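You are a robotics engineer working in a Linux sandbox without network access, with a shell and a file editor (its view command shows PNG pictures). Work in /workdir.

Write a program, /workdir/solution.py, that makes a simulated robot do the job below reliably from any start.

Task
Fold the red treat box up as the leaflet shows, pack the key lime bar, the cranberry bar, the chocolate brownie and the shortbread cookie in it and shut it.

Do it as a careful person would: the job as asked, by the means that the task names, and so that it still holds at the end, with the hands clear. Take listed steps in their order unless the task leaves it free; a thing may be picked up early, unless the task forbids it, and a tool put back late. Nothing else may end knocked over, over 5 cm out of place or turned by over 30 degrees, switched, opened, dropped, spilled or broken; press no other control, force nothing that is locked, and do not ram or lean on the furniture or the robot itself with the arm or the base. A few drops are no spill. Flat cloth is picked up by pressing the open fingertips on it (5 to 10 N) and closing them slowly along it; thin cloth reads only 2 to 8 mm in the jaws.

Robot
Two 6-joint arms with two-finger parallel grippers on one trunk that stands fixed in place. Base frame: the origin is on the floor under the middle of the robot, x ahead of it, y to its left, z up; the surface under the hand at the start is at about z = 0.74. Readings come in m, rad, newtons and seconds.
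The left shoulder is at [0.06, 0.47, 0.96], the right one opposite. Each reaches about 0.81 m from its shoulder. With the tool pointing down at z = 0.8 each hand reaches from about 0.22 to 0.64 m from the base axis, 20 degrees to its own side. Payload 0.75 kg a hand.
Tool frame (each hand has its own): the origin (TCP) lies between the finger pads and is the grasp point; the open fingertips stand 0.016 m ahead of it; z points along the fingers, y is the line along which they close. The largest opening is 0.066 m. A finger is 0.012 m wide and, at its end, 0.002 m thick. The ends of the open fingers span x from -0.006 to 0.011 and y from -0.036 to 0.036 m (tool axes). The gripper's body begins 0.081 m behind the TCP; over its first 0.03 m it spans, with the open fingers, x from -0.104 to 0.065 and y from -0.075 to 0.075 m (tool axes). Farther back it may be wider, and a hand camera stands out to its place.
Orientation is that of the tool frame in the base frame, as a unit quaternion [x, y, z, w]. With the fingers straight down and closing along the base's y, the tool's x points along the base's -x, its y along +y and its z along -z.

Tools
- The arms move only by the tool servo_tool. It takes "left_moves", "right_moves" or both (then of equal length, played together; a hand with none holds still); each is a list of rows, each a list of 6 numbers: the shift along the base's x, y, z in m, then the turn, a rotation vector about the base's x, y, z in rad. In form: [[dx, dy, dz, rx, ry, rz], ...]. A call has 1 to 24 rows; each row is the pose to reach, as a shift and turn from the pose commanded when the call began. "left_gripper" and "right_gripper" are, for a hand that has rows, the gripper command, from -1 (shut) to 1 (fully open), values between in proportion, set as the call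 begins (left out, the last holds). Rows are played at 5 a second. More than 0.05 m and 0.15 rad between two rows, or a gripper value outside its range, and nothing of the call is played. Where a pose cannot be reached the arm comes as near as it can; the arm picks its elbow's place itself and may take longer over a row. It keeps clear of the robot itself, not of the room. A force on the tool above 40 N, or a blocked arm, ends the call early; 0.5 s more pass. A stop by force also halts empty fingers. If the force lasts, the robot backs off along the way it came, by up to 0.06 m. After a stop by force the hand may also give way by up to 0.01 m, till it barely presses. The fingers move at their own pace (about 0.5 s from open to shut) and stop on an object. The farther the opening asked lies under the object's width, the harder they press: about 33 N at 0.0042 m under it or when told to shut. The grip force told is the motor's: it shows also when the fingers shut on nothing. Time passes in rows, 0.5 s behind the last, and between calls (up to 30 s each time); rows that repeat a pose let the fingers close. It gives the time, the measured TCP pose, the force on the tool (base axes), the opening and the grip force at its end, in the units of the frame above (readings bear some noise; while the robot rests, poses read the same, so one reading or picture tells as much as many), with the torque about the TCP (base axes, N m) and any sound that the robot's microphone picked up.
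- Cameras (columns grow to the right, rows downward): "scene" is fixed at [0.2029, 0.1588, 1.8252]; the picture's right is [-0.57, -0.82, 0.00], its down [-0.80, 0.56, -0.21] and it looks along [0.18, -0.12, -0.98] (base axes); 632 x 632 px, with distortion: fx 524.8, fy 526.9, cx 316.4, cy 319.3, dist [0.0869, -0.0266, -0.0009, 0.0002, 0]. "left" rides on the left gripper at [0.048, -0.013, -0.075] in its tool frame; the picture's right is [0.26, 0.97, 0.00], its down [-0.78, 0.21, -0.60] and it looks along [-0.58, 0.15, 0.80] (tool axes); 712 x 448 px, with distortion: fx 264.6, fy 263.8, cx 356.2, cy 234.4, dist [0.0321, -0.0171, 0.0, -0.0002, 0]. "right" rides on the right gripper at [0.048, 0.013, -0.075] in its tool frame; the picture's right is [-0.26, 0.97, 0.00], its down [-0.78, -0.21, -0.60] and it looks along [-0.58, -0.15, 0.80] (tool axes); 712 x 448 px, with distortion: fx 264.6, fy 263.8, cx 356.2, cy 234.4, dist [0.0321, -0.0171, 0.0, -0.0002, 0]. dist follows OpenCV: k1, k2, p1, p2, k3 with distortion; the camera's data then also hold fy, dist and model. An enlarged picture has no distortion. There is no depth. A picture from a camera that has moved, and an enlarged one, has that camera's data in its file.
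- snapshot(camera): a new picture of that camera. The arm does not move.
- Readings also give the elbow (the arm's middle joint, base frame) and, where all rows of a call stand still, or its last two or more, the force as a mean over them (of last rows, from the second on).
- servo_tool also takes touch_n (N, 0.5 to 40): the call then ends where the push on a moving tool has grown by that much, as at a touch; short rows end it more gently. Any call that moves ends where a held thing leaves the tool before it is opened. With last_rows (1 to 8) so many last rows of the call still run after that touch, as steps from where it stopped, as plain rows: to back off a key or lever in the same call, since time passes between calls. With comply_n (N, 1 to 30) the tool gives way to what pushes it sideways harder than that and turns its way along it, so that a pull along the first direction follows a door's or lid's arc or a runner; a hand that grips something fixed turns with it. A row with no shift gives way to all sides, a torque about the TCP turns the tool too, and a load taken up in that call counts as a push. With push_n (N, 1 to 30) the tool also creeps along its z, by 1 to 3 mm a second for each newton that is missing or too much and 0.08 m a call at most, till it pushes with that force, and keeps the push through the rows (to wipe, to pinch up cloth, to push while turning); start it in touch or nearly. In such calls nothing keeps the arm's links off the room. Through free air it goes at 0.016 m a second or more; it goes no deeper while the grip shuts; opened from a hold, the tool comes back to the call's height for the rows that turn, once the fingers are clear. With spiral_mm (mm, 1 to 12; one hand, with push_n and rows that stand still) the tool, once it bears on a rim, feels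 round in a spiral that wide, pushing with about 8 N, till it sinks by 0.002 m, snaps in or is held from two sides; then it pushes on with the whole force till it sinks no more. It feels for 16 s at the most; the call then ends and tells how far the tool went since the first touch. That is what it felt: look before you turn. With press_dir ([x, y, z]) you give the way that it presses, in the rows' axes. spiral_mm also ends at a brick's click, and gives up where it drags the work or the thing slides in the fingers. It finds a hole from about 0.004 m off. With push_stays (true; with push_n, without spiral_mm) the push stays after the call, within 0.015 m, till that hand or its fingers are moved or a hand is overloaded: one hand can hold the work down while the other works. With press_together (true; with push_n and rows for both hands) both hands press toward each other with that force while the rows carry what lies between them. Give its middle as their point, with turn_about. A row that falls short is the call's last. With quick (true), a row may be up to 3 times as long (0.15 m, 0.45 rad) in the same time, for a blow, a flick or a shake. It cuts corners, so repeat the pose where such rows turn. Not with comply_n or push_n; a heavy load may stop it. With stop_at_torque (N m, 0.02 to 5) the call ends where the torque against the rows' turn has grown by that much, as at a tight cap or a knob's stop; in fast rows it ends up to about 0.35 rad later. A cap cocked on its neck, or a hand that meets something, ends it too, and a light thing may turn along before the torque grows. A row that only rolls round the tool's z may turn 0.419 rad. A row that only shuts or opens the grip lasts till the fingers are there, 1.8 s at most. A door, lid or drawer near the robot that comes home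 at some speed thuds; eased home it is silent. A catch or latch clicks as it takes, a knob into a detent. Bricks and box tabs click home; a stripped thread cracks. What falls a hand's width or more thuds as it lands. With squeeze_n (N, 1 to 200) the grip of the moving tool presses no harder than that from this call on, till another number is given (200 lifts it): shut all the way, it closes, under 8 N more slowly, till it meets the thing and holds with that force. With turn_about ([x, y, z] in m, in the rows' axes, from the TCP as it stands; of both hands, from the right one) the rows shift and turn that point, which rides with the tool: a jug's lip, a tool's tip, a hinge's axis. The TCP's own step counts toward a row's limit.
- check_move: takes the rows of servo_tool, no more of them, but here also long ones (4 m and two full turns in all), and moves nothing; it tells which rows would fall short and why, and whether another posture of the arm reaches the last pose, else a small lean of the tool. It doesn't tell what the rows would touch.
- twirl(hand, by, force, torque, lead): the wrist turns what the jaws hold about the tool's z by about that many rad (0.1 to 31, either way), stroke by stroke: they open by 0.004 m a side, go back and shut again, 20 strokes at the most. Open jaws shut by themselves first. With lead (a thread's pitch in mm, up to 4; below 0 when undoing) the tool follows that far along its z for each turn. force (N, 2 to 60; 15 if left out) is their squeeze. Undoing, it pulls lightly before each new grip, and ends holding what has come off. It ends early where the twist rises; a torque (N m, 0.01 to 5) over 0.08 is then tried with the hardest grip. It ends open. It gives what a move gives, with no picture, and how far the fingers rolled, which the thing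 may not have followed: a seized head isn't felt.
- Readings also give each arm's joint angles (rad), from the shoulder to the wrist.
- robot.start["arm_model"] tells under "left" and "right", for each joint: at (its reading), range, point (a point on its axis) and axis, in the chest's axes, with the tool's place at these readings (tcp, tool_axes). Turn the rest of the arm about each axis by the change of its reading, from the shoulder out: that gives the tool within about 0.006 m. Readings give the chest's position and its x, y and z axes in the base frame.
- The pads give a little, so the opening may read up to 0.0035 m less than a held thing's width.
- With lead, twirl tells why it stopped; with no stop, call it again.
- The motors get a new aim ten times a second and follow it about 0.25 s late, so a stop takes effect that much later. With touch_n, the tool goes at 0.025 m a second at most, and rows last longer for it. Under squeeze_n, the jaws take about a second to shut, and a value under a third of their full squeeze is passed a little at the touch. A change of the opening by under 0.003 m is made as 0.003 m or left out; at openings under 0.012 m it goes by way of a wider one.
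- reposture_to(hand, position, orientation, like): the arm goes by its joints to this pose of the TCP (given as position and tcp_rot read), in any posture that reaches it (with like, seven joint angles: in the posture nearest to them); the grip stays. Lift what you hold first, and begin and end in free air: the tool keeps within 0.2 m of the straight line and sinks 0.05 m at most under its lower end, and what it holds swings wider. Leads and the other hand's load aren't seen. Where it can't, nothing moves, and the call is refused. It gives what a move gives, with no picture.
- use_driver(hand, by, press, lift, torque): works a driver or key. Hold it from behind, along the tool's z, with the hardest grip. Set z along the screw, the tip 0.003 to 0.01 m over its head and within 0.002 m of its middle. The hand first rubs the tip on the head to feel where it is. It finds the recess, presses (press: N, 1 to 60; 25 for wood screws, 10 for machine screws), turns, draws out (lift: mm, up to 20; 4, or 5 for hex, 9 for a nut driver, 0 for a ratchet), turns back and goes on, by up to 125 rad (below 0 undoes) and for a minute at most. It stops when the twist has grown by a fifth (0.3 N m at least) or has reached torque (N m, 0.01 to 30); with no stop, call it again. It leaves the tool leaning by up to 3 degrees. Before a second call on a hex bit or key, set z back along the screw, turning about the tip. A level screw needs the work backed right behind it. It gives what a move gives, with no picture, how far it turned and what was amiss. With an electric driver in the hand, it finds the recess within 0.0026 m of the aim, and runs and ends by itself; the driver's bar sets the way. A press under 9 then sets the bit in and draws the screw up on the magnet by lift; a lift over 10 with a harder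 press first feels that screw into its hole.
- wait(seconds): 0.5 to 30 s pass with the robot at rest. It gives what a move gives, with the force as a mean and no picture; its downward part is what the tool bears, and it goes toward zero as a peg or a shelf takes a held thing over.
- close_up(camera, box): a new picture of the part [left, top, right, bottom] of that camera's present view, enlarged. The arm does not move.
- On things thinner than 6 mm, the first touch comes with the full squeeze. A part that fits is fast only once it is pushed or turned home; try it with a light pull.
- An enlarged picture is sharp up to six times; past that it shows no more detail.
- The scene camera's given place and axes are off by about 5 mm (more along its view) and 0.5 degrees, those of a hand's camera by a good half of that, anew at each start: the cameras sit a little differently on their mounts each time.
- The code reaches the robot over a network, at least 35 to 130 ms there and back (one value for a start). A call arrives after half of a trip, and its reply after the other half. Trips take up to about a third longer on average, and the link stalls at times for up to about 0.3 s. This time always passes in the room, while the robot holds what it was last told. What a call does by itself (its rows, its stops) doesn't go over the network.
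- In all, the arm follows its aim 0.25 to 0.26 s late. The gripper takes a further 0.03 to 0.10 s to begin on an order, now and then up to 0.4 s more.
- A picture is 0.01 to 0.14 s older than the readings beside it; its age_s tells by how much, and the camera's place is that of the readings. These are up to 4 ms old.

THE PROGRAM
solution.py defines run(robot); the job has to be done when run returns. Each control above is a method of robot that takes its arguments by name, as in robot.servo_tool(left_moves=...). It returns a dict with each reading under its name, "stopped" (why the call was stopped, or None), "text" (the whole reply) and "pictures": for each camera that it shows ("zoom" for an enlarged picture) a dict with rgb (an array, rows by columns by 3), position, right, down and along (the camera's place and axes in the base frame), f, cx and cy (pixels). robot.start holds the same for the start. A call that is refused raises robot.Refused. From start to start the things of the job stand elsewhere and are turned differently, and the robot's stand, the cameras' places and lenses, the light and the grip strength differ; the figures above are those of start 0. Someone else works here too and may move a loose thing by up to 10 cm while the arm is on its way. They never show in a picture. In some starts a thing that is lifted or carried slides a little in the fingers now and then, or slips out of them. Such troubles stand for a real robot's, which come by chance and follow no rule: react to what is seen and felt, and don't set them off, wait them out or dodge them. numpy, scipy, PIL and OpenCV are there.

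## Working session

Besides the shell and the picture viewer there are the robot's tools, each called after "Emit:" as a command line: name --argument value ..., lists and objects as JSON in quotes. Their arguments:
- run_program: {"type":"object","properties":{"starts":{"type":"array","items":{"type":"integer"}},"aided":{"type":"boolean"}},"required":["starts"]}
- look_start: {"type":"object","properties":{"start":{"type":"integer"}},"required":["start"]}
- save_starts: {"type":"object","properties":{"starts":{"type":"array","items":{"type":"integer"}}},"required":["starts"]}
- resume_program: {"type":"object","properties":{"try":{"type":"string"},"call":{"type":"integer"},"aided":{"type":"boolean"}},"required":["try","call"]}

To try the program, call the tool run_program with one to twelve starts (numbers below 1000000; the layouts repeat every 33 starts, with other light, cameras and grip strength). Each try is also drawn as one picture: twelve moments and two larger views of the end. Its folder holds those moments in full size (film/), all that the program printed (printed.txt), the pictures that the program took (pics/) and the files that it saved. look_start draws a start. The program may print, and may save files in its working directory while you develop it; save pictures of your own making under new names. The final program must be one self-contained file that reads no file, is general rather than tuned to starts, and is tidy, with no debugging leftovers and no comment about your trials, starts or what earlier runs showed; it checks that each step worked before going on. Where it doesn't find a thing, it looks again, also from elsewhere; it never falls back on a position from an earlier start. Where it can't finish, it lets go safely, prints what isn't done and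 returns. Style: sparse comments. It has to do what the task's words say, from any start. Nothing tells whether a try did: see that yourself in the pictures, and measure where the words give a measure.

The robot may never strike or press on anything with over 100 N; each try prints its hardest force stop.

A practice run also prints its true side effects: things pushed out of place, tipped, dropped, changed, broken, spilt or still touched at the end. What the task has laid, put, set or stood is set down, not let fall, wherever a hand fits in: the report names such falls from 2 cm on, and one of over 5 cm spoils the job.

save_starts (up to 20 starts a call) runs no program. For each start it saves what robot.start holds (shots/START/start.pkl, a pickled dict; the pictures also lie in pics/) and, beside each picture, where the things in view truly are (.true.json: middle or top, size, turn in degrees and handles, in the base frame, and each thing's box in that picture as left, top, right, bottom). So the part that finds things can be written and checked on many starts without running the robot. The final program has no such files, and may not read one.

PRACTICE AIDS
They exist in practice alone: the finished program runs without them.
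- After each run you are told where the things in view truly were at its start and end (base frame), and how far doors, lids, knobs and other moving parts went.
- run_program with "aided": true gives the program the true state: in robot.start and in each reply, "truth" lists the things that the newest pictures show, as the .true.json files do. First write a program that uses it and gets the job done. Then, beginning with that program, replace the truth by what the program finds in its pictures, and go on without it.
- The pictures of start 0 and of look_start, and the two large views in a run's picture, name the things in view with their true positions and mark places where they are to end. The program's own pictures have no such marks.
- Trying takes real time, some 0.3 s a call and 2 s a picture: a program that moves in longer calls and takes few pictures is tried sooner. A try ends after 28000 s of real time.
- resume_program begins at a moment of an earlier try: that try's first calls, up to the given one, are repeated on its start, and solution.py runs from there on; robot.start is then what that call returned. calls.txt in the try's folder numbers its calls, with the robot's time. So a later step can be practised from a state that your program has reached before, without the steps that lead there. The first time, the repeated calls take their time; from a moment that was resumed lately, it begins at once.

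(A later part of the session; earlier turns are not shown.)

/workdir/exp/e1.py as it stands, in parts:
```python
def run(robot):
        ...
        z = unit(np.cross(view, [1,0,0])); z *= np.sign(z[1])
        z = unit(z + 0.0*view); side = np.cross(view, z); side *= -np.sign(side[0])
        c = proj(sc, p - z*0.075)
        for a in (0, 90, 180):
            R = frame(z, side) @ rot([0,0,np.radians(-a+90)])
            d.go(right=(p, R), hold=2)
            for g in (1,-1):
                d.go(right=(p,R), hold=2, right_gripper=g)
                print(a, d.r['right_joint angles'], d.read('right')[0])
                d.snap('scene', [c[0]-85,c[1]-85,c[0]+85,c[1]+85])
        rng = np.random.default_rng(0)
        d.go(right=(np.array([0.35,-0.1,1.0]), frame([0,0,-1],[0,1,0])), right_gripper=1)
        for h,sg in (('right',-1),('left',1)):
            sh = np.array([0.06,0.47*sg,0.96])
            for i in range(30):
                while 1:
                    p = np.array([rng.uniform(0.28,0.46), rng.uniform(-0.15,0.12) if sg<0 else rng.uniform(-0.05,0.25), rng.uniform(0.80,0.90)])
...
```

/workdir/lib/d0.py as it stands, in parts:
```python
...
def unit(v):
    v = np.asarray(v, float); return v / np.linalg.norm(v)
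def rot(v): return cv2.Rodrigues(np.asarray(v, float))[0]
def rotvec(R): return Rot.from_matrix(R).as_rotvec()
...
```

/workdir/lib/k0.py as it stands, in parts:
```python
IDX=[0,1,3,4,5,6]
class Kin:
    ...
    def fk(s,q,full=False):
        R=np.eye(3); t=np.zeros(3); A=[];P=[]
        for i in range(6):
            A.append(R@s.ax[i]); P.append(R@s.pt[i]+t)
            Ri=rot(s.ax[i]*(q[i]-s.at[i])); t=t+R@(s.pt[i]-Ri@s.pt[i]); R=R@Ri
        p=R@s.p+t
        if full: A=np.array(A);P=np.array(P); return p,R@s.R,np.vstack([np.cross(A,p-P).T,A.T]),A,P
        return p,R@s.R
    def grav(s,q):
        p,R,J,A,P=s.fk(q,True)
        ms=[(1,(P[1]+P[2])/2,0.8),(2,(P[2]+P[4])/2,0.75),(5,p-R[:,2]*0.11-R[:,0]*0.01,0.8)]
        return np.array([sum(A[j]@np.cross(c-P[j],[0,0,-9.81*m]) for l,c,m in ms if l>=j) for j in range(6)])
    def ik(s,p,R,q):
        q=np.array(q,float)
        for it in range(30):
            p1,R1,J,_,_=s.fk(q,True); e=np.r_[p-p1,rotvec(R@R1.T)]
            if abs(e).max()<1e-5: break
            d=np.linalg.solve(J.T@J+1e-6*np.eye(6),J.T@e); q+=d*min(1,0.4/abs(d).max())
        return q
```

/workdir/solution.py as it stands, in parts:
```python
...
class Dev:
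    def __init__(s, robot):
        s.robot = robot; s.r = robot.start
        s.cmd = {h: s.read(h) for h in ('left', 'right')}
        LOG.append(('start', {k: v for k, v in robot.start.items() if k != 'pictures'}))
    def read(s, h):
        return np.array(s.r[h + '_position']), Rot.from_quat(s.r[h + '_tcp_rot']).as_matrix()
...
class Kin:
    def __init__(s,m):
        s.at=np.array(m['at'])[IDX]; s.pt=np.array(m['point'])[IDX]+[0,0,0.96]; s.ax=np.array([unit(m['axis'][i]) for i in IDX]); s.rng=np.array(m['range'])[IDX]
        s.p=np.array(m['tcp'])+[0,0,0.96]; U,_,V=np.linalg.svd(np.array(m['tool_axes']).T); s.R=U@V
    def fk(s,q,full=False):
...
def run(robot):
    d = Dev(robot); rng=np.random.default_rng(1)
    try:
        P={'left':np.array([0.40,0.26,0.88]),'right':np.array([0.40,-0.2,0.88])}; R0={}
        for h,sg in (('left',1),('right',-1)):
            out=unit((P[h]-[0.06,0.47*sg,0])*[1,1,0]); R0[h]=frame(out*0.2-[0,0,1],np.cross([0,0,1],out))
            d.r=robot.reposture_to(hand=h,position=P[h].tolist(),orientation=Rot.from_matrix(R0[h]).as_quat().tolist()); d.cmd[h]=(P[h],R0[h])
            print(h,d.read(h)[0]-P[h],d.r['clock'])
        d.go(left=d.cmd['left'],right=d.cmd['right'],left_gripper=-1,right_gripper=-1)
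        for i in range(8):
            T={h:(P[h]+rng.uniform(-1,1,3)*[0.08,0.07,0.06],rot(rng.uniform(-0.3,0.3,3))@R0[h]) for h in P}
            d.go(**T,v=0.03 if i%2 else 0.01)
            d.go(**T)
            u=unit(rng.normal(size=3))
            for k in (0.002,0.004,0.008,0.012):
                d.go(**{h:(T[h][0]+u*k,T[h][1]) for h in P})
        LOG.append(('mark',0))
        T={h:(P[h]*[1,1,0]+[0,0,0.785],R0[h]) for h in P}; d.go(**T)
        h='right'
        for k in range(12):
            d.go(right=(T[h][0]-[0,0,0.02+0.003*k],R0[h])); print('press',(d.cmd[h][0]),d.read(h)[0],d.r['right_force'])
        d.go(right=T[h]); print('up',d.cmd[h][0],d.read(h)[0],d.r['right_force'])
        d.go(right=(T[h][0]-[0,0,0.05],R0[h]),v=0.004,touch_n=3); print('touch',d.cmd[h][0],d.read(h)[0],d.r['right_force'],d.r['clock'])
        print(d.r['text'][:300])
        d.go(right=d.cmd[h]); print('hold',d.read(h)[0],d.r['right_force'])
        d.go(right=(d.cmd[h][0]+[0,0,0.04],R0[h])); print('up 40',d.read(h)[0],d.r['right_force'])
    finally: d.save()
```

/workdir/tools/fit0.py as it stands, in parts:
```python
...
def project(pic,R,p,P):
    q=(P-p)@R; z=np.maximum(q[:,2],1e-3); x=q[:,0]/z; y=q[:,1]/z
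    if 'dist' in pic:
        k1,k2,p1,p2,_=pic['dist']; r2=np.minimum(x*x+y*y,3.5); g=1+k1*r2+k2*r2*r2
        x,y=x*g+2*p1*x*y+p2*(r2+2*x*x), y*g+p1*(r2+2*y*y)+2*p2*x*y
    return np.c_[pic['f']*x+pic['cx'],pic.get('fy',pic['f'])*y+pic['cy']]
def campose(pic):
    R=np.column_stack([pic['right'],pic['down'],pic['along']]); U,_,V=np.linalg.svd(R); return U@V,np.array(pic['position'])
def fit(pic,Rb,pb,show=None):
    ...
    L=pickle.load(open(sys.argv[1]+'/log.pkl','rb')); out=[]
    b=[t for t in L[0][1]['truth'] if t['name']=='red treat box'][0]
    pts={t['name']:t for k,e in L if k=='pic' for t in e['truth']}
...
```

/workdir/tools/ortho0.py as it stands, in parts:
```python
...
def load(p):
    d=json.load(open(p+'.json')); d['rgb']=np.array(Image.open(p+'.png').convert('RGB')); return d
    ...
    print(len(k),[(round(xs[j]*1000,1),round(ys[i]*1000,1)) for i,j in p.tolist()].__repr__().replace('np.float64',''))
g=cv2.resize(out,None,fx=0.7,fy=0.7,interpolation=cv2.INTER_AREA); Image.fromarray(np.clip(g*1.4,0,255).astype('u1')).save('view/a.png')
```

```bash
cd /workdir; ls -l --time-style=full-iso runs/005_*/{solution.py,log.pkl,film.png} | awk '{print $7,$9}'; cat > tools/ctl.py <<'EOF'
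import sys; sys.path.insert(0,'tools')
from kin0 import *
exec(open('lib/k0.py').read())
for s in (13,5,1):
  L=pickle.load(open(f'runs/005_start{s}/log.pkl','rb')); am=L[0][1]['arm_model']
  for h in ('left','right'):
    K=Kin(am[h]); rows=[]
    for k,e in L:
        if k=='mark': break
        if k!='move': continue
        r=e['r']; qr=np.array(r[h+'_joint angles'])[IDX]
        q=K.ik(np.array(r[h+'_position']),Rot.from_quat(r[h+'_tcp_rot']).as_matrix(),qr)
        qc=K.ik(*e['cmd'][h],q); p,R,J,_,_=K.fk(q,True)
        tau=J.T@np.r_[r[h+'_force'],r[h+'_wrist_torque']]
        rows.append(np.r_[qc,q,tau,K.grav(q),np.array(r[h+'_position'])-e['cmd'][h][0]])
    A=np.array(rows); qc,q,tau,g=A[:,:6],A[:,6:12],A[:,12:18],A[:,18:24]
    print(s,h)
    for j in range(6):
        X=np.c_[np.ones(len(A)),tau[:,j],g[:,j]]; c=np.linalg.lstsq(X,(q-qc)[:,j],rcond=None)[0]
        print('  j',j,'coef mrad',(c*1000).round(2),'res',(((q-qc)[:,j]-X@c).std()*1000).round(2),'tau range',tau[:,j].min().round(2),tau[:,j].max().round(2),'e range',((q-qc)[:,j].min()*1000).round(1),((q-qc)[:,j].max()*1000).round(1))
    if s==13 and h=='right':
        for i in range(1,32): print(((qc[i]-qc[i-1])*1000).round(0),((q[i]-qc[i])*1000).round(1),(A[i,24:]*1000).round(1))
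EOF
python tools/ctl.py
```

```text
00:00:00.000000000 runs/005_start1/film.png
00:27:16.331020085 runs/005_start1/log.pkl
00:25:32.246165168 runs/005_start1/solution.py
00:00:00.000000000 runs/005_start13/film.png
00:27:17.768707352 runs/005_start13/log.pkl
00:25:32.774360897 runs/005_start13/solution.py
00:00:00.000000000 runs/005_start5/film.png
00:27:13.976707522 runs/005_start5/log.pkl
00:25:32.640659090 runs/005_start5/solution.py
13 left
  j 0 coef mrad [-1.13  8.69  0.  ] res 3.54 tau range -0.8 0.61 e range -8.1 7.2
  j 1 coef mrad [42.6   5.61 -5.93] res 5.83 tau range -2.02 2.3 e range 1.1 28.3
  j 2 coef mrad [-20.8    2.44  10.2 ] res 3.26 tau range -2.74 2.76 e range -5.7 24.9
  j 3 coef mrad [  0.88  -1.06 -20.84] res 3.5 tau range -0.38 0.4 e range -8.4 8.5
  j 4 coef mrad [-3.86  1.84 14.98] res 2.93 tau range -1.53 1.63 e range -7.9 5.7
  j 5 coef mrad [  -1.61   37.77 -135.79] res 4.79 tau range -0.13 0.12 e range -12.3 9.2
13 right
  j 0 coef mrad [1.05 6.24 0.  ] res 4.05 tau range -1.06 0.84 e range -8.4 7.9
  j 1 coef mrad [42.    3.71 -3.96] res 9.14 tau range -1.26 2.54 e range 3.4 32.4
  j 2 coef mrad [-13.78   3.52   7.64] res 3.48 tau range -2.67 3.21 e range -3.7 27.4
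  j 3 coef mrad [ 0.51 -4.43 17.24] res 3.6 tau range -0.24 0.51 e range -14.3 10.0
  j 4 coef mrad [-2.81 -2.04  8.46] res 3.66 tau range -2.02 1.96 e range -14.8 5.2
  j 5 coef mrad [ 0.05 60.59 94.75] res 5.1 tau range -0.15 0.15 e range -17.0 15.1
[ -36.  264. -460. -134.  488.  -31.] [ 7.6  6.6 20.3  1.5 -6.9 12.5] [-6.4  0.  -8.6]
[-0.  0. -0.  0.  0. -0.] [ 7.1  8.8 16.9  0.2 -3.1 12.1] [-6.  -0.3 -8.6]
[ 1. -4. 10. -0. -6.  2.] [ 5.  12.3  6.7  1.5  0.7  8.9] [-4.   0.3 -7.5]
[ 1. -4. 10. -0. -6.  2.] [ 4.5 17.6  1.4 -0.6  1.1  7.2] [-2.7  0.4 -8.5]
[  3.  -7.  20.  -0. -13.   5.] [ 1.5 24.7  1.  -0.6  2.3  2. ] [ -2.6  -1.2 -11.5]
[  3.  -7.  20.  -0. -12.   5.] [-2.  30.2  0.7  0.1  0.4 -1.3] [ -1.9  -2.5 -14. ]
[ -81. -426.  489.  547. -354. -305.] [  7.9  27.5  -3.7 -14.3   4.2  15.1] [ -1.8   0.4 -10.8]
[-0.  0.  0. -0. -0.  0.] [ 7.5 23.6  1.8 -8.9  0.1 14.6] [ -2.6   0.4 -10.5]
[ 4. -4.  2. -1.  0.  5.] [ 2.8 23.3  1.1 -5.9  2.7  9. ] [ -1.7  -0.6 -10. ]
[ 4. -4.  2. -1.  0.  5.] [-2.3 24.9  1.3 -2.   0.8  1.1] [ -0.3  -1.6 -10.5]
[ 9. -8.  4. -3.  0. 11.] [-4.8 23.7  4.4  2.2 -1.6 -7.1] [ -0.2  -2.1 -10.6]
[ 9. -8.  4. -3.  0. 11.] [-7.2 24.1  3.6  2.7 -0.4 -9.4] [  0.5  -2.7 -10.5]
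[ -32.  378. -167. -128.  -44.  -33.] [ 4.5  4.9 20.9  3.9 -4.   3.4] [-8.  -2.2 -7.1]
[-0.  0. -0.  0.  0. -0.] [ 2.7  5.6 18.4  3.3 -1.6  0.5] [-7.2 -2.6 -6.8]
[-4. -3.  6.  1. -2. -5.] [ 4.1  8.3 14.   2.7 -4.3  2.2] [-5.9 -1.3 -6.9]
[-4. -3.  5.  1. -2. -5.] [ 4.6 10.6  9.1  2.  -3.9  3.5] [-4.8 -0.4 -6.7]
[ -8.  -5.  11.   1.  -4. -10.] [ 3.6 17.   6.8  0.3 -1.7  3.4] [-4.9 -1.2 -8.9]
[ -8.  -5.  11.   1.  -4. -10.] [ 5.2 21.4  2.5 -2.6  0.   5.1] [-4.6 -0.6 -9.7]
[ 303.   66. -196. -319.  291.  314.] [ -4.4  10.4  11.5   2.7  -1.1 -11.1] [-2.5 -4.7 -7.1]
[-0.  0.  0. -0. -0. -0.] [-5.1  9.4 13.5  2.  -3.9 -8.8] [-2.2 -5.  -7.2]
[-3. -3.  8. -0. -4. -2.] [-2.4 12.9  5.4  2.4  0.7 -6.5] [-2.  -3.1 -6.7]
[-3. -3.  8. -0. -4. -2.] [ 0.6 16.5 -1.9  2.1  2.7 -3.4] [-1.7 -1.  -6.5]
[-6. -6. 15. -1. -9. -5.] [ 5.3 23.1 -2.2  1.1  3.6  1.9] [-3.6 -0.4 -9.1]
[-6. -6. 15. -1. -9. -5.] [ 7.8 29.   0.   2.1  2.   7.6] [ -5.4  -0.5 -12. ]
[ -48.  -71. -229. -112.   97.  -54.] [ 5.2 32.4 13.   1.   5.2  4.6] [ -5.9  -2.1 -19.3]
[-0.  0. -0.  0.  0. -0.] [ 5.4 31.  12.6  0.7  0.8  6.9] [ -5.2  -1.3 -18.5]
[ 4. -1. -0. -0.  2.  4.] [ 1.  31.8 12.3  1.  -0.3  2.5] [ -3.7  -2.6 -18.8]
[ 4. -1. -0. -0.  2.  4.] [-2.4 30.7 14.1 -1.5 -2.7  0.1] [ -2.2  -4.2 -18.7]
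[ 8. -1. -1. -0.  4.  8.] [-3.7 30.8 15.4 -1.1 -4.2 -1.1] [ -1.9  -4.6 -19.1]
[ 8. -1. -1. -0.  4.  8.] [-5.3 31.5 14.6  0.9 -0.8 -5.3] [ -1.9  -5.3 -19.3]
[-212.   45.   -8.   52.  156.  212.] [ -0.3   6.2  23.3  -1.  -13.5  -7. ] [-3.5 -2.6 -9.2]
5 left
  j 0 coef mrad [-1.4   2.55  0.  ] res 4.43 tau range -0.64 0.58 e range -8.1 6.8
  j 1 coef mrad [56.44  3.71 -8.94] res 5.46 tau range -1.67 2.49 e range -0.4 26.5
  j 2 coef mrad [-21.22   3.89  10.2 ] res 2.9 tau range -2.87 3.42 e range -6.0 24.2
  j 3 coef mrad [-0.47 -9.2  11.71] res 3.98 tau range -0.35 0.24 e range -19.4 7.8
  j 4 coef mrad [-2.02 -0.32 11.85] res 3.95 tau range -1.73 1.81 e range -7.2 10.8
  j 5 coef mrad [ 0.09 64.81 59.08] res 6.66 tau range -0.2 0.16 e range -16.0 25.5
5 right
  j 0 coef mrad [1.34 5.13 0.  ] res 3.23 tau range -0.82 0.74 e range -5.4 7.7
  j 1 coef mrad [63.86  3.02 -7.42] res 8.61 tau range -1.32 2.74 e range 1.4 32.5
  j 2 coef mrad [-24.91   3.56  11.23] res 3.61 tau range -2.95 3.69 e range -5.4 28.5
  j 3 coef mrad [ 1.33  1.04 24.36] res 3.77 tau range -0.31 0.4 e range -14.4 9.6
  j 4 coef mrad [-3.24 -1.11  7.36] res 3.49 tau range -2.11 2.22 e range -11.7 5.8
  j 5 coef mrad [ 1.03 21.93 77.8 ] res 4.52 tau range -0.13 0.14 e range -9.6 14.0
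1 left
  j 0 coef mrad [ 0.34 11.11  0.  ] res 4.38 tau range -0.54 0.49 e range -10.1 9.6
  j 1 coef mrad [59.75  5.64 -9.77] res 5.66 tau range -1.6 2.19 e range -2.5 26.9
  j 2 coef mrad [-2.3   3.5   3.94] res 2.44 tau range -2.88 3.26 e range -2.3 28.8
  j 3 coef mrad [  0.53  -6.64 -17.31] res 3.54 tau range -0.46 0.27 e range -9.3 7.2
  j 4 coef mrad [-3.34  0.47 10.51] res 2.65 tau range -1.58 1.78 e range -7.5 4.2
  j 5 coef mrad [  -1.22   58.62 -204.42] res 5.14 tau range -0.12 0.12 e range -10.3 11.7
1 right
  j 0 coef mrad [1.83 9.04 0.  ] res 3.52 tau range -1.09 0.66 e range -7.7 8.5
  j 1 coef mrad [49.73  4.44 -5.47] res 8.89 tau range -1.27 2.4 e range 0.3 32.9
  j 2 coef mrad [-28.24   3.27  12.4 ] res 2.95 tau range -2.68 3.01 e range -3.7 27.1
  j 3 coef mrad [-0.51  0.06  7.36] res 2.67 tau range -0.35 0.39 e range -8.2 5.0
  j 4 coef mrad [-1.61 -1.19 -3.64] res 3.52 tau range -1.66 1.87 e range -10.0 7.1
  j 5 coef mrad [-1.89 58.33 -1.94] res 3.4 tau range -0.13 0.14 e range -11.4 11.0
```

```bash
cd /workdir; cat > tools/ctl2.py <<'EOF'
import sys; sys.path.insert(0,'tools')
from kin0 import *
exec(open('lib/k0.py').read())
S=[]
for s in (13,5,1):
  L=pickle.load(open(f'runs/005_start{s}/log.pkl','rb')); am=L[0][1]['arm_model']
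  for h in ('left','right'):
    K=Kin(am[h]); seq=[]; prev=None; t0=None
    for k,e in L:
        if k=='mark': break
        if k!='move': continue
        r=e['r']; qr=np.array(r[h+'_joint angles'])[IDX]
        q=K.ik(np.array(r[h+'_position']),Rot.from_quat(r[h+'_tcp_rot']).as_matrix(),qr)
        c=e['cmd'][h]; path=[]
        if prev is not None:
            for u in np.linspace(0,1,7)[1:]: path.append(K.ik(prev[0]+(c[0]-prev[0])*u,rot(rotvec(c[1]@prev[1].T)*u)@prev[1],path[-1] if path else seq[-1]['qc']))
        seq.append(dict(q=q,qc=K.ik(*c,q),path=path,g=K.grav(q),J=K.fk(q,True)[2],dt=r['clock']-(t0 or 0))); prev=c; t0=r['clock']
    S.append(seq)
def sim(x,j,seq):
    out=[]
    for a,b in zip(seq[:-1],seq[1:]):
        q=a['q'][j]
        for u,qc in zip(np.linspace(0,1,7)[1:],b['path']):
            g=a['g'][j]*(1-u)+b['g'][j]*u; c=qc[j]+x[0]+x[1]*g; w=abs(x[2]+x[3]*abs(g)); q=np.clip(q,c-w,c+w)
        q=q+(c-q)*x[4]
        out.append(q-b['q'][j])
    return np.array(out)
X=[]
for j in range(6):
    o=least_squares(lambda x:np.r_[np.concatenate([sim(x,j,s) for s in S]),x[[0,1,3]]*0.3]*1000,[0,0,0.008,0,0.1],loss='soft_l1',x_scale=[.001,.001,.001,.001,.1]); X.append(o.x)
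    print(j,(o.x*1000).round(2),'rms',o.fun[:-3].std().round(2),[round(float(sim(o.x,j,s).mean()*1000),1) for s in S], 'g',np.percentile([b['g'][j] for s in S for b in s],[0,100]))
E=np.concatenate([np.einsum('nij,nj->ni',np.array([b['J'][:3] for b in s[1:]]),np.array([sim(X[j],j,s) for j in range(6)]).T) for s in S]); print(E.std(0)*1000,abs(E).max(0)*1000)
EOF
python tools/ctl2.py
```

```text
0 [-0.01  0.    6.19  0.   65.74] rms 1.48 [0.2, 0.1, -0.0, 0.0, -0.2, 0.1] g [0. 0.]
1 [ 3.46  2.2   3.55  1.57 58.85] rms 1.82 [-0.6, -0.1, 0.2, -0.4, 0.1, 0.2] g [3.5815 7.1777]
2 [ -2.65   4.22  13.27  -0.5  196.52] rms 2.84 [0.2, -0.0, 0.1, -0.3, -0.2, -0.1] g [2.3993 3.4353]
3 [ -0.9    6.18   7.07   5.39 264.51] rms 2.4 [0.2, 0.0, 0.3, -0.4, 0.0, 0.3] g [-0.2028  0.1676]
4 [ -2.28  13.39   5.52  -2.57 402.25] rms 2.9 [0.7, 0.4, -0.4, 0.9, 0.5, 0.1] g [-0.0359  0.3361]
5 [  0.04  -0.12  10.32  -0.61 284.87] rms 3.52 [-0.3, -0.2, 0.1, -0.9, -0.3, 0.9] g [-0.0221  0.0233]
[0.6229 0.5759 0.6746] [1.9709 2.4015 3.0333]
```

```bash
cd /workdir
cat > tools/fing.py <<'EOF'
import sys; sys.path.insert(0,'tools')
from fit0 import *
exec(open('lib/k0.py').read())
L=pickle.load(open('runs/004_start13/log.pkl','rb')); K=Kin(L[0][1]['arm_model']['right'])
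off=np.radians([-0.25,0.37,-0.26,0.74,0.2,-3.77]); sh=-np.array([0.1,1.1,-0.4])/1000
sc=[e['pic'] for k,e in L if k=='pic' and e['cam']=='scene'][-1]
R0,p0=campose(sc); R,p,n,sd,cov=fit(sc,rot([0,0,np.radians(176.2)]),np.array([0.435,0.116,0.741])); print(n,sd,p-p0,np.degrees(rotvec(R@R0.T)))
outs=[];i=0
for k,e in L:
    if k=='move': r=e['r']
    if k=='pic' and i<4:
        q=K.ik(np.array(r['right_position']),Rot.from_quat(r['right_tcp_rot']).as_matrix(),np.array(r['right_joint angles'])[IDX]); pt,Rt=K.fk(q+off); pt=pt+sh
        zs=np.arange(-0.17,0.03,0.00025); ws=np.arange(-0.115,0.085,0.00025) ; Z,W=np.meshgrid(zs,ws)
        P=pt+Z[...,None]*Rt[:,2]+W[...,None]*Rt[:,0 if i<2 else 1]
        print(Rt.T@unit(pt-p))
        uv=project(e['pic'],R,p,P.reshape(-1,3)).reshape(Z.shape+(2,)).astype('f4'); im=cv2.remap(e['pic']['rgb'],uv[...,0],uv[...,1],cv2.INTER_CUBIC)
        im=np.clip(im*1.5,0,255).astype('u1')
        for z in range(-160,30,20): x=int((z/1000+0.17)/0.00025); cv2.line(im,(x,0),(x,800),(255,255,0),1); cv2.putText(im,str(z),(x+2,12),0,0.4,(255,255,255))
        for w in range(-100,90,20): y=int((w/1000+0.115)/0.00025); cv2.line(im,(0,y),(800,y),(255,255,0),1); cv2.putText(im,str(w),(2,y-2),0,0.4,(255,255,255))
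        outs.append(im); i+=1
cv2.imwrite('view/a.png',np.hstack([outs[1],outs[3]])[...,::-1])
EOF
python tools/fing.py
```

```text
472 0.12438932125390675 [-0.001   0.0037 -0.002 ] [-0.6338  0.0501  0.1592]
[ 0.0405 -0.9992 -0.0039]
[ 0.0422 -0.999  -0.0162]
[0.9996 0.0297 0.0037]
[0.9995 0.0306 0.0013]
```

View /workdir/view/a.png

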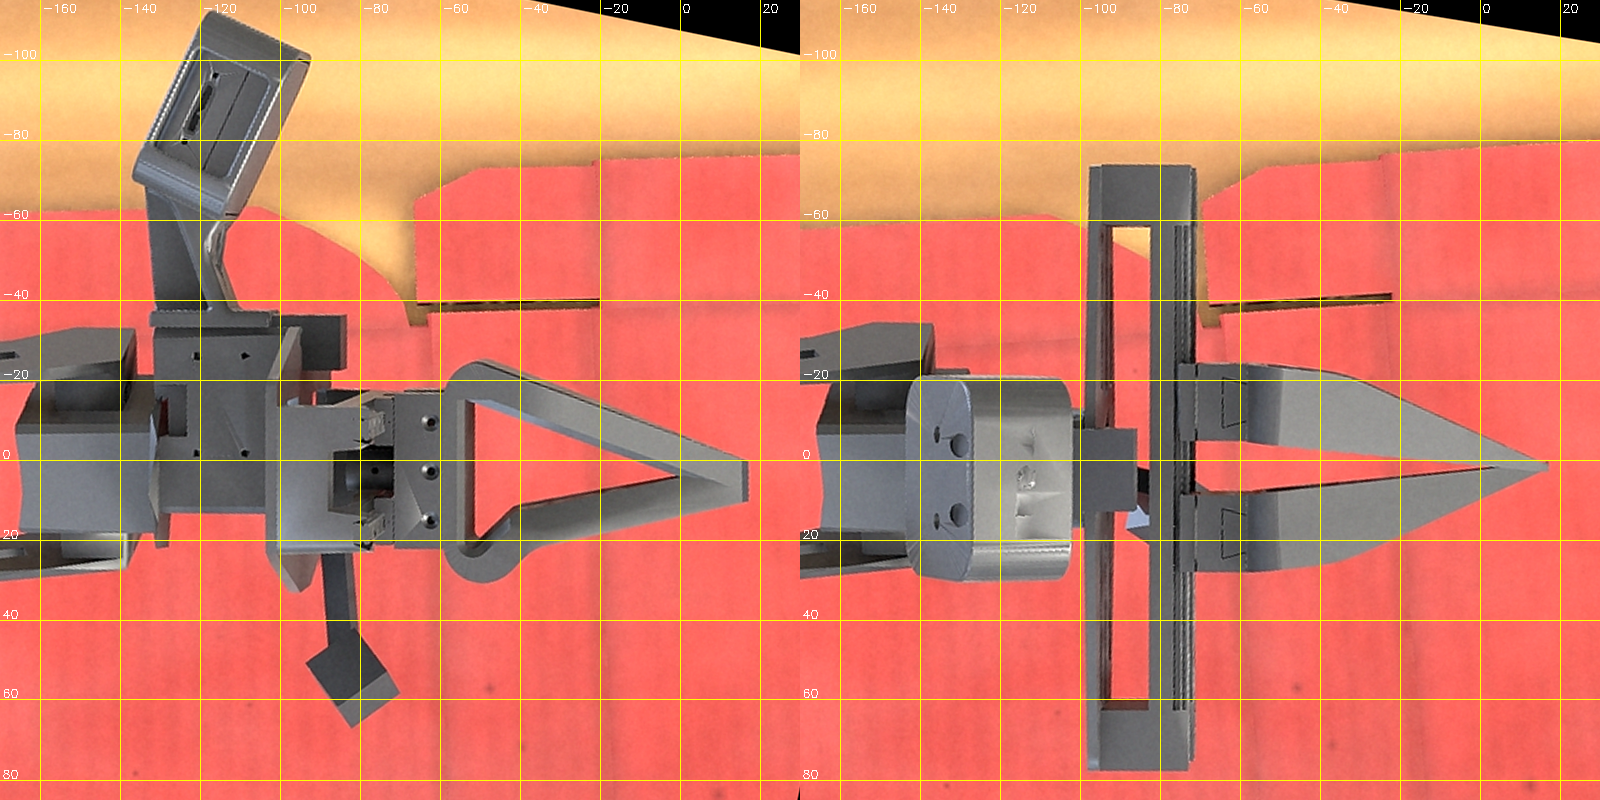

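```bash
cd /workdir
cat > tools/ctl3.py <<'EOF'
import sys; sys.path.insert(0,'tools')
from kin0 import *
exec(open('lib/k0.py').read())
for s in (13,1):
  L=pickle.load(open(f'runs/005_start{s}/log.pkl','rb')); am=L[0][1]['arm_model']; h='right'; K=Kin(am[h])
  i=[k for k,e in L].index('mark')
  for k,e in L[i+1:i+8]:
        r=e['r']; qr=np.array(r[h+'_joint angles'])[IDX]
        q=K.ik(np.array(r[h+'_position']),Rot.from_quat(r[h+'_tcp_rot']).as_matrix(),qr)
        qc=K.ik(*e['cmd'][h],q); p,R,J,_,_=K.fk(q,True)
        print(((q-qc)*1000).round(1),(J.T@np.r_[r[h+'_force'],r[h+'_wrist_torque']]).round(2),r[h+'_wrist_torque'])
EOF
python tools/ctl3.py
```

```text
[ 12.3   8.2   2.3 -12.9  -2.3  22.3] [ 0.13 -1.57 -1.5   0.05 -0.43  0.03] [-0.07, 0.07, -0.03]
[ 9.8  4.3 10.8 -3.9 -6.5 12.8] [ 0.49 -1.28 -0.85  0.09 -0.14 -0.  ] [-0.08, 0.06, 0.0]
[10.  -2.7 12.1 -5.5 -2.6 14.3] [ 0.65 -3.08 -0.58  0.21  0.48  0.08] [-0.17, 0.19, -0.08]
[10.3 -8.6 10.7 -5.6  4.7 14.7] [ 0.86 -5.41 -0.83  0.23  0.88  0.04] [-0.23, 0.28, -0.04]
[  9.7 -15.8  11.   -3.2   9.   14. ] [ 0.63 -6.86 -0.2   0.18  1.63  0.03] [-0.31, 0.43, -0.03]
[  9.6 -22.1   9.1  -4.6  15.3  15. ] [ 0.39 -8.75  0.29  0.14  2.32  0.06] [-0.38, 0.47, -0.06]
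[  9.5 -29.5  11.1  -5.   14.4  15.3] [ 0.38 -9.93  0.46  0.15  2.64  0.05] [-0.37, 0.51, -0.05]
[  4.5   9.2  -2.1 -12.6   3.5  16.2] [ 0.27 -1.38 -0.71  0.08 -0.04  0.03] [-0.06, 0.05, -0.03]
[ 3.6 11.4 -4.6 -2.6  6.3  5.5] [ 0.12 -1.57 -0.8   0.07 -0.07  0.04] [-0.04, 0.07, -0.04]
[ 4.   8.6 -3.7 -4.2  6.3  7.2] [ 0.17 -1.94 -1.3   0.04 -0.23  0.01] [-0.09, 0.11, -0.01]
[ 3.6  0.4 -0.2 -2.9  6.5  5.7] [ 0.07 -3.99 -1.44  0.    0.19 -0.  ] [-0.18, 0.19, 0.0]
[ 3.6 -6.2 -1.8 -4.3 12.9  6.9] [ 0.22 -5.46 -1.47  0.02  0.53 -0.01] [-0.25, 0.26, 0.0]
[  3.1 -13.3  -0.7  -2.8  14.4   4.5] [ 0.33 -7.85 -1.91  0.08  0.81  0.01] [-0.28, 0.34, -0.01]
[  3.4 -21.9   2.   -3.2  13.9   5.1] [ 0.13 -8.75 -1.41  0.07  1.26  0.04] [-0.29, 0.37, -0.04]
```

```bash
cd /workdir; cat > lib/a_core.py <<'EOF'
"""Folds the red treat box, packs the four treats in it and shuts it."""
import cv2
import numpy as np
from scipy.optimize import least_squares
from scipy.spatial.transform import Rotation

UP = np.array([0.0, 0.0, 1.0])
HANDS = ("left", "right")


class Trouble(Exception):
    """A step cannot be done."""


def unit(v):
    v = np.asarray(v, float)
    return v / np.linalg.norm(v)


def cross(a, b):
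    return np.array([a[1] * b[2] - a[2] * b[1], a[2] * b[0] - a[0] * b[2], a[0] * b[1] - a[1] * b[0]])


def rot(v):
    return cv2.Rodrigues(np.asarray(v, float))[0]


def rotvec(R):
    w = np.array([R[2, 1] - R[1, 2], R[0, 2] - R[2, 0], R[1, 0] - R[0, 1]]) / 2
    sine, cosine = np.linalg.norm(w), (np.trace(R) - 1) / 2
    if cosine < -0.9:
        return Rotation.from_matrix(R).as_rotvec()
    return w * (np.arctan2(sine, cosine) / sine if sine > 1e-9 else 1.0)


def orthonormal(M):
    U, _, V = np.linalg.svd(M)
    return U @ V


def frame(z, y):
    """Tool axes with the fingers along z, closing as nearly along y as can be."""
    z = unit(z)
    y = unit(np.asarray(y, float) - z * np.dot(y, z))
    return np.column_stack([cross(y, z), y, z])


# ---------------------------------------------------------------- arms

TIP = np.array([0.005, 0.0, 0.0165])
JOINTS = [0, 1, 3, 4, 5, 6]
# Joint servos: stiffness, sag under the arm's weight, and the dead band of their friction.
STIFFNESS = np.array([120.0, 265.0, 227.0, 40.0, 120.0, 10.4])
SAG = np.array([[0, 3.46, -2.65, -0.9, -2.3, 0], [0, 2.2, 4.22, 6.2, 13.4, 0]]) / 1000
BAND = np.array([[5.8, 3.35, 10.7, 5.2, 3.3, 7.4], [0, 1.48, -0.4, 4.0, -1.5, 0]]) / 1000


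class Pose:
    """Place of the fingertips' middle, the tool's axes, and the force to press with."""

    def __init__(self, p, R, force=(0, 0, 0)):
        self.p, self.R, self.force = np.array(p, float), R, np.array(force, float)

    def shifted(self, by):
        return Pose(self.p + by, self.R, self.force)

    def pressing(self, force):
        return Pose(self.p, self.R, force)

    def toward(self, other, part):
        return Pose(self.p + (other.p - self.p) * part, rot(rotvec(other.R @ self.R.T) * part) @ self.R,
                    self.force + (other.force - self.force) * part)


class Arm:
    """Kinematics of one arm. True angles are the motors' readings plus `offsets`."""

    def __init__(self, name, start):
        model = start["arm_model"][name]
        chest, axes = np.array(start["chest position"]), np.array(start["chest axes"]).T
        self.name = name
        self.at = np.array(model["at"])[JOINTS]
        self.range = np.array(model["range"])[JOINTS]
        self.points = np.array(model["point"])[JOINTS] @ axes.T + chest
        self.axes = np.array([unit(axes @ model["axis"][i]) for i in JOINTS])
        self.tcp = axes @ model["tcp"] + chest, orthonormal(axes @ np.array(model["tool_axes"]).T)
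        self.shoulder = self.points[1]
        self.offsets, self.shift = np.zeros(6), np.zeros(3)
        self.side = np.zeros(6)
        self.force = np.zeros(3)
        self.aim = self.read = self.at
        self.command = self.tcp

    def chain(self, q):
        R, t, axes, points = np.eye(3), np.zeros(3), np.empty((6, 3)), np.empty((6, 3))
        for i in range(6):
            axes[i], points[i] = R @ self.axes[i], R @ self.points[i] + t
            R = R @ rot(self.axes[i] * (q[i] - self.at[i]))
            t = points[i] - R @ self.points[i]
        return R @ self.tcp[0] + t, R @ self.tcp[1], axes, points

    def angles(self, p, R, q):
        """Joint angles near q that put the TCP at p, R; None if there are none."""
        for _ in range(40):
            here, turned, axes, points = self.chain(q)
            miss = np.r_[p - here, rotvec(R @ turned.T)]
            if abs(miss).max() < 2e-5:
                return q
            J = np.vstack([np.cross(axes, here - points).T, axes.T])
            step = np.linalg.solve(J.T @ J + 1e-6 * np.eye(6), J.T @ miss)
            q = q + step * min(1.0, 0.4 / abs(step).max())
        return None

    def pose(self, read):
        """True pose of the fingertips at these motor angles."""
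        p, R = self.chain(read + self.offsets)[:2]
        return Pose(p + self.shift + R @ TIP, R)

    def solve(self, pose, near=None):
        """Motor angles for a true pose; None if it is out of reach."""
        near = self.aim if near is None else near
        q = self.angles(pose.p - pose.R @ TIP - self.shift, pose.R, near + self.offsets)
        if q is None:
            return None
        q = q - self.offsets
        return q if np.all(q > self.range[:, 0] + 0.04) and np.all(q < self.range[:, 1] - 0.04) else None

    def goal(self):
        return self.pose(self.aim).pressing(self.force)

    def actual(self):
        return self.pose(self.read)

    def weight(self, q):
        """Torque of the arm's own weight on each joint."""
        p, R, axes, points = self.chain(q)
        masses = ((1, (points[1] + points[2]) / 2, 0.8), (2, (points[2] + points[4]) / 2, 0.75),
                  (5, p - R @ [0.01, 0, 0.11], 0.8))
        torque = np.zeros(6)
        for last, centre, mass in masses:
            torque[:last + 1] += (np.cross(axes, centre - points) @ UP)[:last + 1] * -9.81 * mass
        return torque

    def lead(self, q, side, force):
        """The TCP pose to command so that the soft joints come to rest at q, pressing with force."""
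        weight = self.weight(q)
        p, R, axes, points = self.chain(q)
        load = np.cross(axes, p + R @ TIP - points) @ force
        aim = q - SAG[0] - SAG[1] * weight + side * (BAND[0] + BAND[1] * abs(weight)) + load / STIFFNESS
        return self.chain(np.clip(aim, self.range[:, 0] + 0.005, self.range[:, 1] - 0.005))[:2]

    def update(self, reply):
        self.opening = reply[self.name + "_gripper_width"]
        self.felt = np.array(reply[self.name + "_force"])
        self.measured = (np.array(reply[self.name + "_position"]),
                         Rotation.from_quat(reply[self.name + "_tcp_rot"]).as_matrix())
        coarse = np.array(reply[self.name + "_joint angles"])[JOINTS]
        # The position reads finer than the angles do.
        p, _, axes, points = self.chain(coarse)
        self.read = coarse + np.linalg.pinv(np.cross(axes, p - points).T, 1e-3) @ (self.measured[0] - p)


class Body:
    """Moves both arms along true poses, making up for sag and friction."""

    def __init__(self, robot):
        self.robot = robot
        self.arms = {hand: Arm(hand, robot.start) for hand in HANDS}
        self.take(robot.start)

    def __getitem__(self, hand):
        return self.arms[hand]

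    def take(self, reply):
        self.reply = reply
        for arm in self.arms.values():
            arm.update(reply)

    def anchor(self, hand, q):
        """Goes to q by the joints, after which the commanded pose is known exactly."""
        arm = self[hand]
        arm.side, arm.force = np.sign(q - arm.read) * (abs(q - arm.read) > 0.02), np.zeros(3)
        p, R = arm.lead(q, arm.side, arm.force)
        self.take(self.robot.reposture_to(hand=hand, position=p.tolist(), like=np.insert(q, 2, 0).tolist(),
                                          orientation=Rotation.from_matrix(R).as_quat().tolist()))
        arm.aim, arm.command = q, (p, R)

    def trace(self, hand, legs, start=None):
        """Rows (angles, force) for straight legs, each a Pose or (Pose, metres a row)."""
        arm = self[hand]
        q, force = (arm.aim, arm.force) if start is None else start
        here, rows = arm.pose(q).pressing(force), []
        for leg in legs:
            to, step = leg if isinstance(leg, tuple) else (leg, 0.035)
            count = max(1, int(np.ceil(max(np.linalg.norm(to.p - here.p) / step,
                                           np.linalg.norm(rotvec(to.R @ here.R.T)) / min(0.12, step * 15),
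                                           np.linalg.norm(to.force - here.force) / 6) - 0.01)))
            for i in range(1, count + 1):
                pose = here.toward(to, i / count)
                q = arm.solve(pose, q)
                if q is None:
                    raise Trouble(f"the {hand} hand cannot reach {np.round(pose.p, 3)}")
                rows.append((q, pose.force))
            here = to
        return rows

    def swing(self, hand, q, start=None):
        """Rows that go to q straight in joint space."""
        arm = self[hand]
        first = arm.aim if start is None else start
        poses = [arm.pose(first + (q - first) * part) for part in np.linspace(0, 1, 9)]
        count = int(np.ceil(8 * max(max(np.linalg.norm(b.p - a.p) / 0.04, np.linalg.norm(rotvec(b.R @ a.R.T)) / 0.125)
                                    for a, b in zip(poses, poses[1:]))))
        count = max(count, int(abs(q - first).max() / 0.25) + 1)
        return [(first + (q - first) * i / count, np.zeros(3)) for i in range(1, count + 1)]

    def move(self, grip=None, **legs):
        return self.play({hand: self.trace(hand, way) for hand, way in legs.items()}, grip)

    def play(self, rows, grip=None, **options):
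        """Plays rows of one or both arms; the shorter list waits at its end."""
        rows = dict(rows)
        for hand in grip or {}:
            options[hand + "_gripper"] = float(np.clip(grip[hand] / 0.033 - 1, -1, 1))
            rows.setdefault(hand, [(self[hand].aim, self[hand].force)])
        count = max(len(way) for way in rows.values())
        rows = {hand: way + way[-1:] * (count - len(way)) for hand, way in rows.items()}
        for first in range(0, count, 24):
            moves = {}
            for hand, way in rows.items():
                arm = self[hand]
                origin, moves[hand + "_moves"] = arm.command, []
                for q, force in way[first:first + 24]:
                    arm.side = np.clip(arm.side + (q - arm.aim) / 0.002, -1, 1)
                    arm.aim, arm.force, arm.command = q, force, arm.lead(q, arm.side, force)
                    moves[hand + "_moves"].append(
                        np.r_[arm.command[0] - origin[0], rotvec(arm.command[1] @ origin[1].T)].tolist())
            self.take(self.robot.servo_tool(**moves, **options))
            options = {}
            if self.reply["stopped"]:
                for arm in self.arms.values():
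                    arm.aim, arm.command, arm.force = arm.read, arm.measured, np.zeros(3)
                raise Trouble(self.reply["stopped"])
        return self.reply

    def look(self, camera, box=None):
        if box is None:
            return self.robot.snapshot(camera=camera)["pictures"][camera]
        return self.robot.close_up(camera=camera, box=[int(v) for v in box])["pictures"]["zoom"]
EOF
cat > lib/dev.py <<'EOF'


# ---- dev only
import pickle, sys
np.set_printoptions(precision=4, suppress=True, linewidth=200)
LOG = []
class Spy:
    def __init__(s, robot):
        s.robot = robot; s.start = robot.start; s.Refused = robot.Refused; s.n = 0; s.truth = robot.start.get('truth')
        LOG.append(('start', {}, robot.start))
    def __getattr__(s, name):
        def call(**kw):
            r = getattr(s.robot, name)(**kw); s.n += 1
            if r.get('truth'): s.truth = r['truth']
            LOG.append((name, kw, r)); return r
        return call
def save(): pickle.dump(LOG, open('log.pkl', 'wb'))
def short(n): return ''.join(w[0].upper()+w[1:2] for w in n.replace('red treat box','').split())
def angles(spy):
    return ' '.join(f"{short(t['name'])}={t['now']:.0f}" for t in spy.truth or [] if 'now' in t and abs(t['now']) > 0.9) + ' box ' + ' '.join(f"{t['centre']} {t['yaw']} tilt {t['tilt']}" for t in spy.truth or [] if t['name'] == 'red treat box')
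def pix(pic, P):
    q = (np.asarray(P) - pic['position']) @ np.array([pic['right'], pic['down'], pic['along']]).T
    return np.array([pic['f'] * q[0] / q[2] + pic['cx'], pic['f'] * q[1] / q[2] + pic['cy']])
def zoom(b, P, size=0.3):
    sc = b.robot.start['pictures']['scene']; c = pix(sc, P); w = sc['f'] * size / 2 / np.linalg.norm(P - sc['position'])
    return b.look('scene', [c[0]-w, c[1]-w, c[0]+w, c[1]+w])
def err(b, h): return f"{h[0]}err {((b[h].actual().p - b[h].goal().p) * 1000).round(1)} F {b[h].felt}"
def lean(arm, p, tilt, y):
    out = unit((p - arm.shoulder) * [1, 1, 0]); t = np.radians(tilt)
    return frame(out * np.sin(t) - UP * np.cos(t), y)
EOF
cat > exp/e3.py <<'EOF'
def run(robot):
    spy = Spy(robot); b = Body(spy)
    b['right'].offsets = np.radians([-0.25,0.37,-0.26,0.74,0.2,-3.77]); b['right'].shift = -np.array([0.1,1.1,-0.4])/1000
    b['left'].offsets = np.radians([0.52,-0.48,0.33,-1.83,-3.11,2.19]); b['left'].shift = -np.array([9.3,3.0,4.9])/1000
    Rb = rot(UP*np.radians(176.2)); pb = np.array([0.435,0.116,0.74]); B = lambda x,y,z: pb + Rb@[x/1000,y/1000,z/1000]
    try:
        p = B(-10,60,3); hold = Pose(p, lean(b['right'], p, 35, [-0.8,0.6,0]))
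        b.anchor('right', b['right'].solve(hold.shifted(UP*0.08)))
        t = np.radians(30); Rl = frame(-Rb[:,0]*np.sin(t) - UP*np.cos(t), -Rb[:,0])
        b.anchor('left', b['left'].solve(Pose(B(140,-40,80), Rl)))
        print(b['left'].aim, b['right'].aim, err(b,'left'), err(b,'right'))
        b.move(left=[Pose(B(140,-40,15), Rl)], right=[hold.shifted(UP*0.01)], grip=dict(left=0,right=0)); print(err(b,'left'), err(b,'right'))
        b.move(left=[(Pose(B(140,-40,0), Rl),0.004), Pose(B(140,-40,0), Rl, -UP*2)], right=[(hold,0.004), hold.pressing(-UP*12)]); print(err(b,'left'), err(b,'right'))
        zoom(b, B(60,0,0), 0.33); print(angles(spy))
        b.move(left=[(Pose(B(128,-40,0), Rl, -UP*2),0.003)]); print(err(b,'left'), err(b,'right'), angles(spy))
        b.look('left')
        def arc(a, r): a=np.radians(a); return Pose(B(86.5+r*np.cos(a), -40, 1.5+r*np.sin(a)), Rl)
        for a in (8,20,45):
            b.move(left=[(arc(a,40),0.003)]); zoom(b, B(60,0,0), 0.33); print(a, err(b,'left'), angles(spy))
        last=45
        for top in (80,110,140,165):
            b.move(left=[(arc(a,38),0.008) for a in range(last,top+1,5)]); zoom(b, B(60,0,0), 0.33); print(top, err(b,'left'), angles(spy))
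            b.move(left=[(arc(a,38),0.008) for a in range(top,29,-10)]); zoom(b, B(60,0,0), 0.33); print('  back', angles(spy)); last=30
        spy.wait(seconds=10); zoom(b, B(60,0,0), 0.33); print('  10 s', angles(spy))
    finally: save()
EOF
cat lib/a_core.py lib/dev.py exp/e3.py > solution.py
```

```text
(no output)
```

Emit:
run_program --starts '[13]' --aided true

```text
start 13: the program ran to its end; ended at 54 s after 32 calls; force stops 0; side effects: treat box is still touched; picture: runs/006_start13/film.png
truly, at the start (base frame, m): red treat box middle [0.435, 0.116, 0.741], turned 176.0 degrees; key lime bar middle [0.416, 0.394, 0.749], turned 129.0 degrees; red treat box inside top [0.435, 0.114, 0.743], turned 176.0 degrees; cranberry bar middle [0.659, 0.356, 0.749], turned 47.0 degrees; chocolate brownie middle [0.645, 0.135, 0.749], turned -11.0 degrees; shortbread cookie middle [0.401, -0.267, 0.749], turned -61.0 degrees; red treat box inner wall middle [0.446, 0.276, 0.741], turned to 0.0 degrees (shut 90.0, open 0.0); red treat box wall top middle [0.444, 0.249, 0.741], turned to -0.0 degrees (shut 90.0, open 0.0); red treat box right back ear middle [0.318, 0.018, 0.741], turned to 0.0 degrees (shut 90.0, open 0.0); red treat box right lid wing middle [0.321, -0.086, 0.741], turned to 0.0 degrees (shut 90.0, open 0.0); red treat box front wall middle [0.442, 0.222, 0.741], turned to -0.0 degrees (shut 90.0, open 0.0); red treat box right front ear middle [0.332, 0.231, 0.741], turned to -0.0 degrees (shut 90.0, open 0.0); red treat box lid middle [0.422, -0.09, 0.741], turned to 0.0 degrees (shut 90.0, open 0.0); red treat box back wall middle [0.428, 0.011, 0.741], turned to -0.0 degrees (shut 90.0, open 0.0); red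 treat box left front ear middle [0.553, 0.216, 0.741], turned to -0.0 degrees (shut 90.0, open 0.0); red treat box right side middle [0.325, 0.123, 0.741], turned to -0.0 degrees (shut 90.0, open 0.0)
truly, at the end (base frame, m): red treat box middle [0.437, 0.117, 0.741], turned 176.0 degrees; key lime bar middle [0.416, 0.394, 0.749], turned 129.0 degrees; red treat box inside top [0.437, 0.115, 0.743], turned 176.0 degrees; cranberry bar middle [0.659, 0.356, 0.749], turned 47.0 degrees; chocolate brownie middle [0.645, 0.135, 0.749], turned -11.0 degrees; shortbread cookie middle [0.401, -0.267, 0.749], turned -61.0 degrees; red treat box back wall middle [0.43, 0.012, 0.741], turned to 0.1 degrees (shut 90.0, open 0.0); red treat box right side middle [0.327, 0.125, 0.742], turned to 1.0 degrees (shut 90.0, open 0.0); red treat box right front ear middle [0.335, 0.232, 0.742], turned to -0.0 degrees (shut 90.0, open 0.0); red treat box left back ear middle [0.54, 0.004, 0.742], turned to 0.1 degrees (shut 90.0, open 0.0); red treat box left side middle [0.548, 0.109, 0.742], turned to 0.1 degrees (shut 90.0, open 0.0); red treat box right back ear middle [0.32, 0.02, 0.742], turned to 0.0 degrees (shut 90.0, open 0.0); red treat box lid middle [0.422, -0.089, 0.742], turned to -0.1 degrees (shut 90.0, open 0.0); red treat box front wall middle [0.445, 0.223, 0.742], turned to -0.0 degrees (shut 90.0, open 0.0); red treat box wall top middle [0.447, 0.25, 0.742], turned to -0.0 degrees (shut 90.0, open 0.0); red treat box left lid wing middle [0.522, -0.099, 0.742], turned to -0.0 degrees (shut 90.0, open 0.0)
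truly, parts that move: red treat box inner wall turns from 90 (shut) to 0 (open) degrees: 0 at the start, 0 to 0 on the way, -0 at the end; red treat box wall top turns from 90 (shut) to 0 (open) degrees: -0 at the start, -0 to -0 on the way, -0 at the end; red treat box right back ear turns from 90 (shut) to 0 (open) degrees: 0 at the start, 0 to 0.1 on the way, 0 at the end; red treat box right lid wing turns from 90 (shut) to 0 (open) degrees: 0 at the start, 0 to 0 on the way, 0 at the end; red treat box front wall turns from 90 (shut) to 0 (open) degrees: -0 at the start, -0 to -0 on the way, -0 at the end; red treat box right front ear turns from 90 (shut) to 0 (open) degrees: -0 at the start, -0 to -0 on the way, -0 at the end; red treat box lid turns from 90 (shut) to 0 (open) degrees: 0 at the start, -0.1 to 0 on the way, -0.1 at the end; red treat box back wall turns from 90 (shut) to 0 (open) degrees: -0 at the start, -0 to 0.1 on the way, 0.1 at the end
[ 1.1275  0.2553  2.1622 -0.8043  0.6873  0.1267] [ 0.9486  0.794   1.199  -0.0138  0.533   0.0797] lerr [-0.8  0.8 -1.1] F [0.5 0.  1.9] rerr [-0.1 -0.6 -2.1] F [0.2 2.  2.5]
lerr [-0.7  2.5  0.7] F [ 1.2 -0.4  2.5] rerr [-0.8 -1.  -0.2] F [-8.2 -8.8  3. ]
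lerr [ 0.1 -0.6 -1.1] F [-0.7  3.5  4.4] rerr [ 1.4  1.8 -0.4] F [-1.6 -0.4 16.2]
 box [0.436, 0.117, 0.741] 176.0 tilt 0
lerr [-5.6 -0.6 -3. ] F [-7.1  6.4  4.5] rerr [ 1.5  1.8 -0.4] F [-1.8 -2.1 13.8]  box [0.436, 0.117, 0.741] 176.0 tilt 0
8 lerr [0.8 0.6 0.8] F [-2.1  0.6 -5.3] RiSi=1 box [0.437, 0.117, 0.741] 176.0 tilt 0
20 lerr [ 1.3 -1.1  2.3] F [-0.4 -1.7 -5.8] RiSi=1 box [0.437, 0.117, 0.741] 176.0 tilt 0
45 lerr [ 0.4 -0.1  0.5] F [-0.8  0.5 -5.4] RiSi=1 box [0.437, 0.117, 0.741] 176.0 tilt 0
80 lerr [-0.2 -0.4  1.5] F [-3.1  4.2 -0.1] RiSi=1 box [0.437, 0.117, 0.741] 176.0 tilt 0
  back RiSi=1 box [0.437, 0.117, 0.741] 176.0 tilt 0
110 lerr [-0.5 -0.  -0.2] F [-4.4  4.5  2.7] RiSi=1 box [0.437, 0.117, 0.741] 176.0 tilt 0
  back RiSi=1 box [0.437, 0.117, 0.741] 176.0 tilt 0
140 lerr [ 0.5 -1.  -0.1] F [-4.5  5.6  3.2] RiSi=1 box [0.437, 0.117, 0.741] 176.0 tilt 0
  back RiSi=1 box [0.437, 0.117, 0.741] 176.0 tilt 0
165 lerr [ 0.8 -0.5  0.6] F [-3.9  5.   4.2] RiSi=1 box [0.437, 0.117, 0.741] 176.0 tilt 0
  back RiSi=1 box [0.437, 0.117, 0.741] 176.0 tilt 0
  10 s RiSi=1 box [0.437, 0.117, 0.741] 176.0 tilt 0
```

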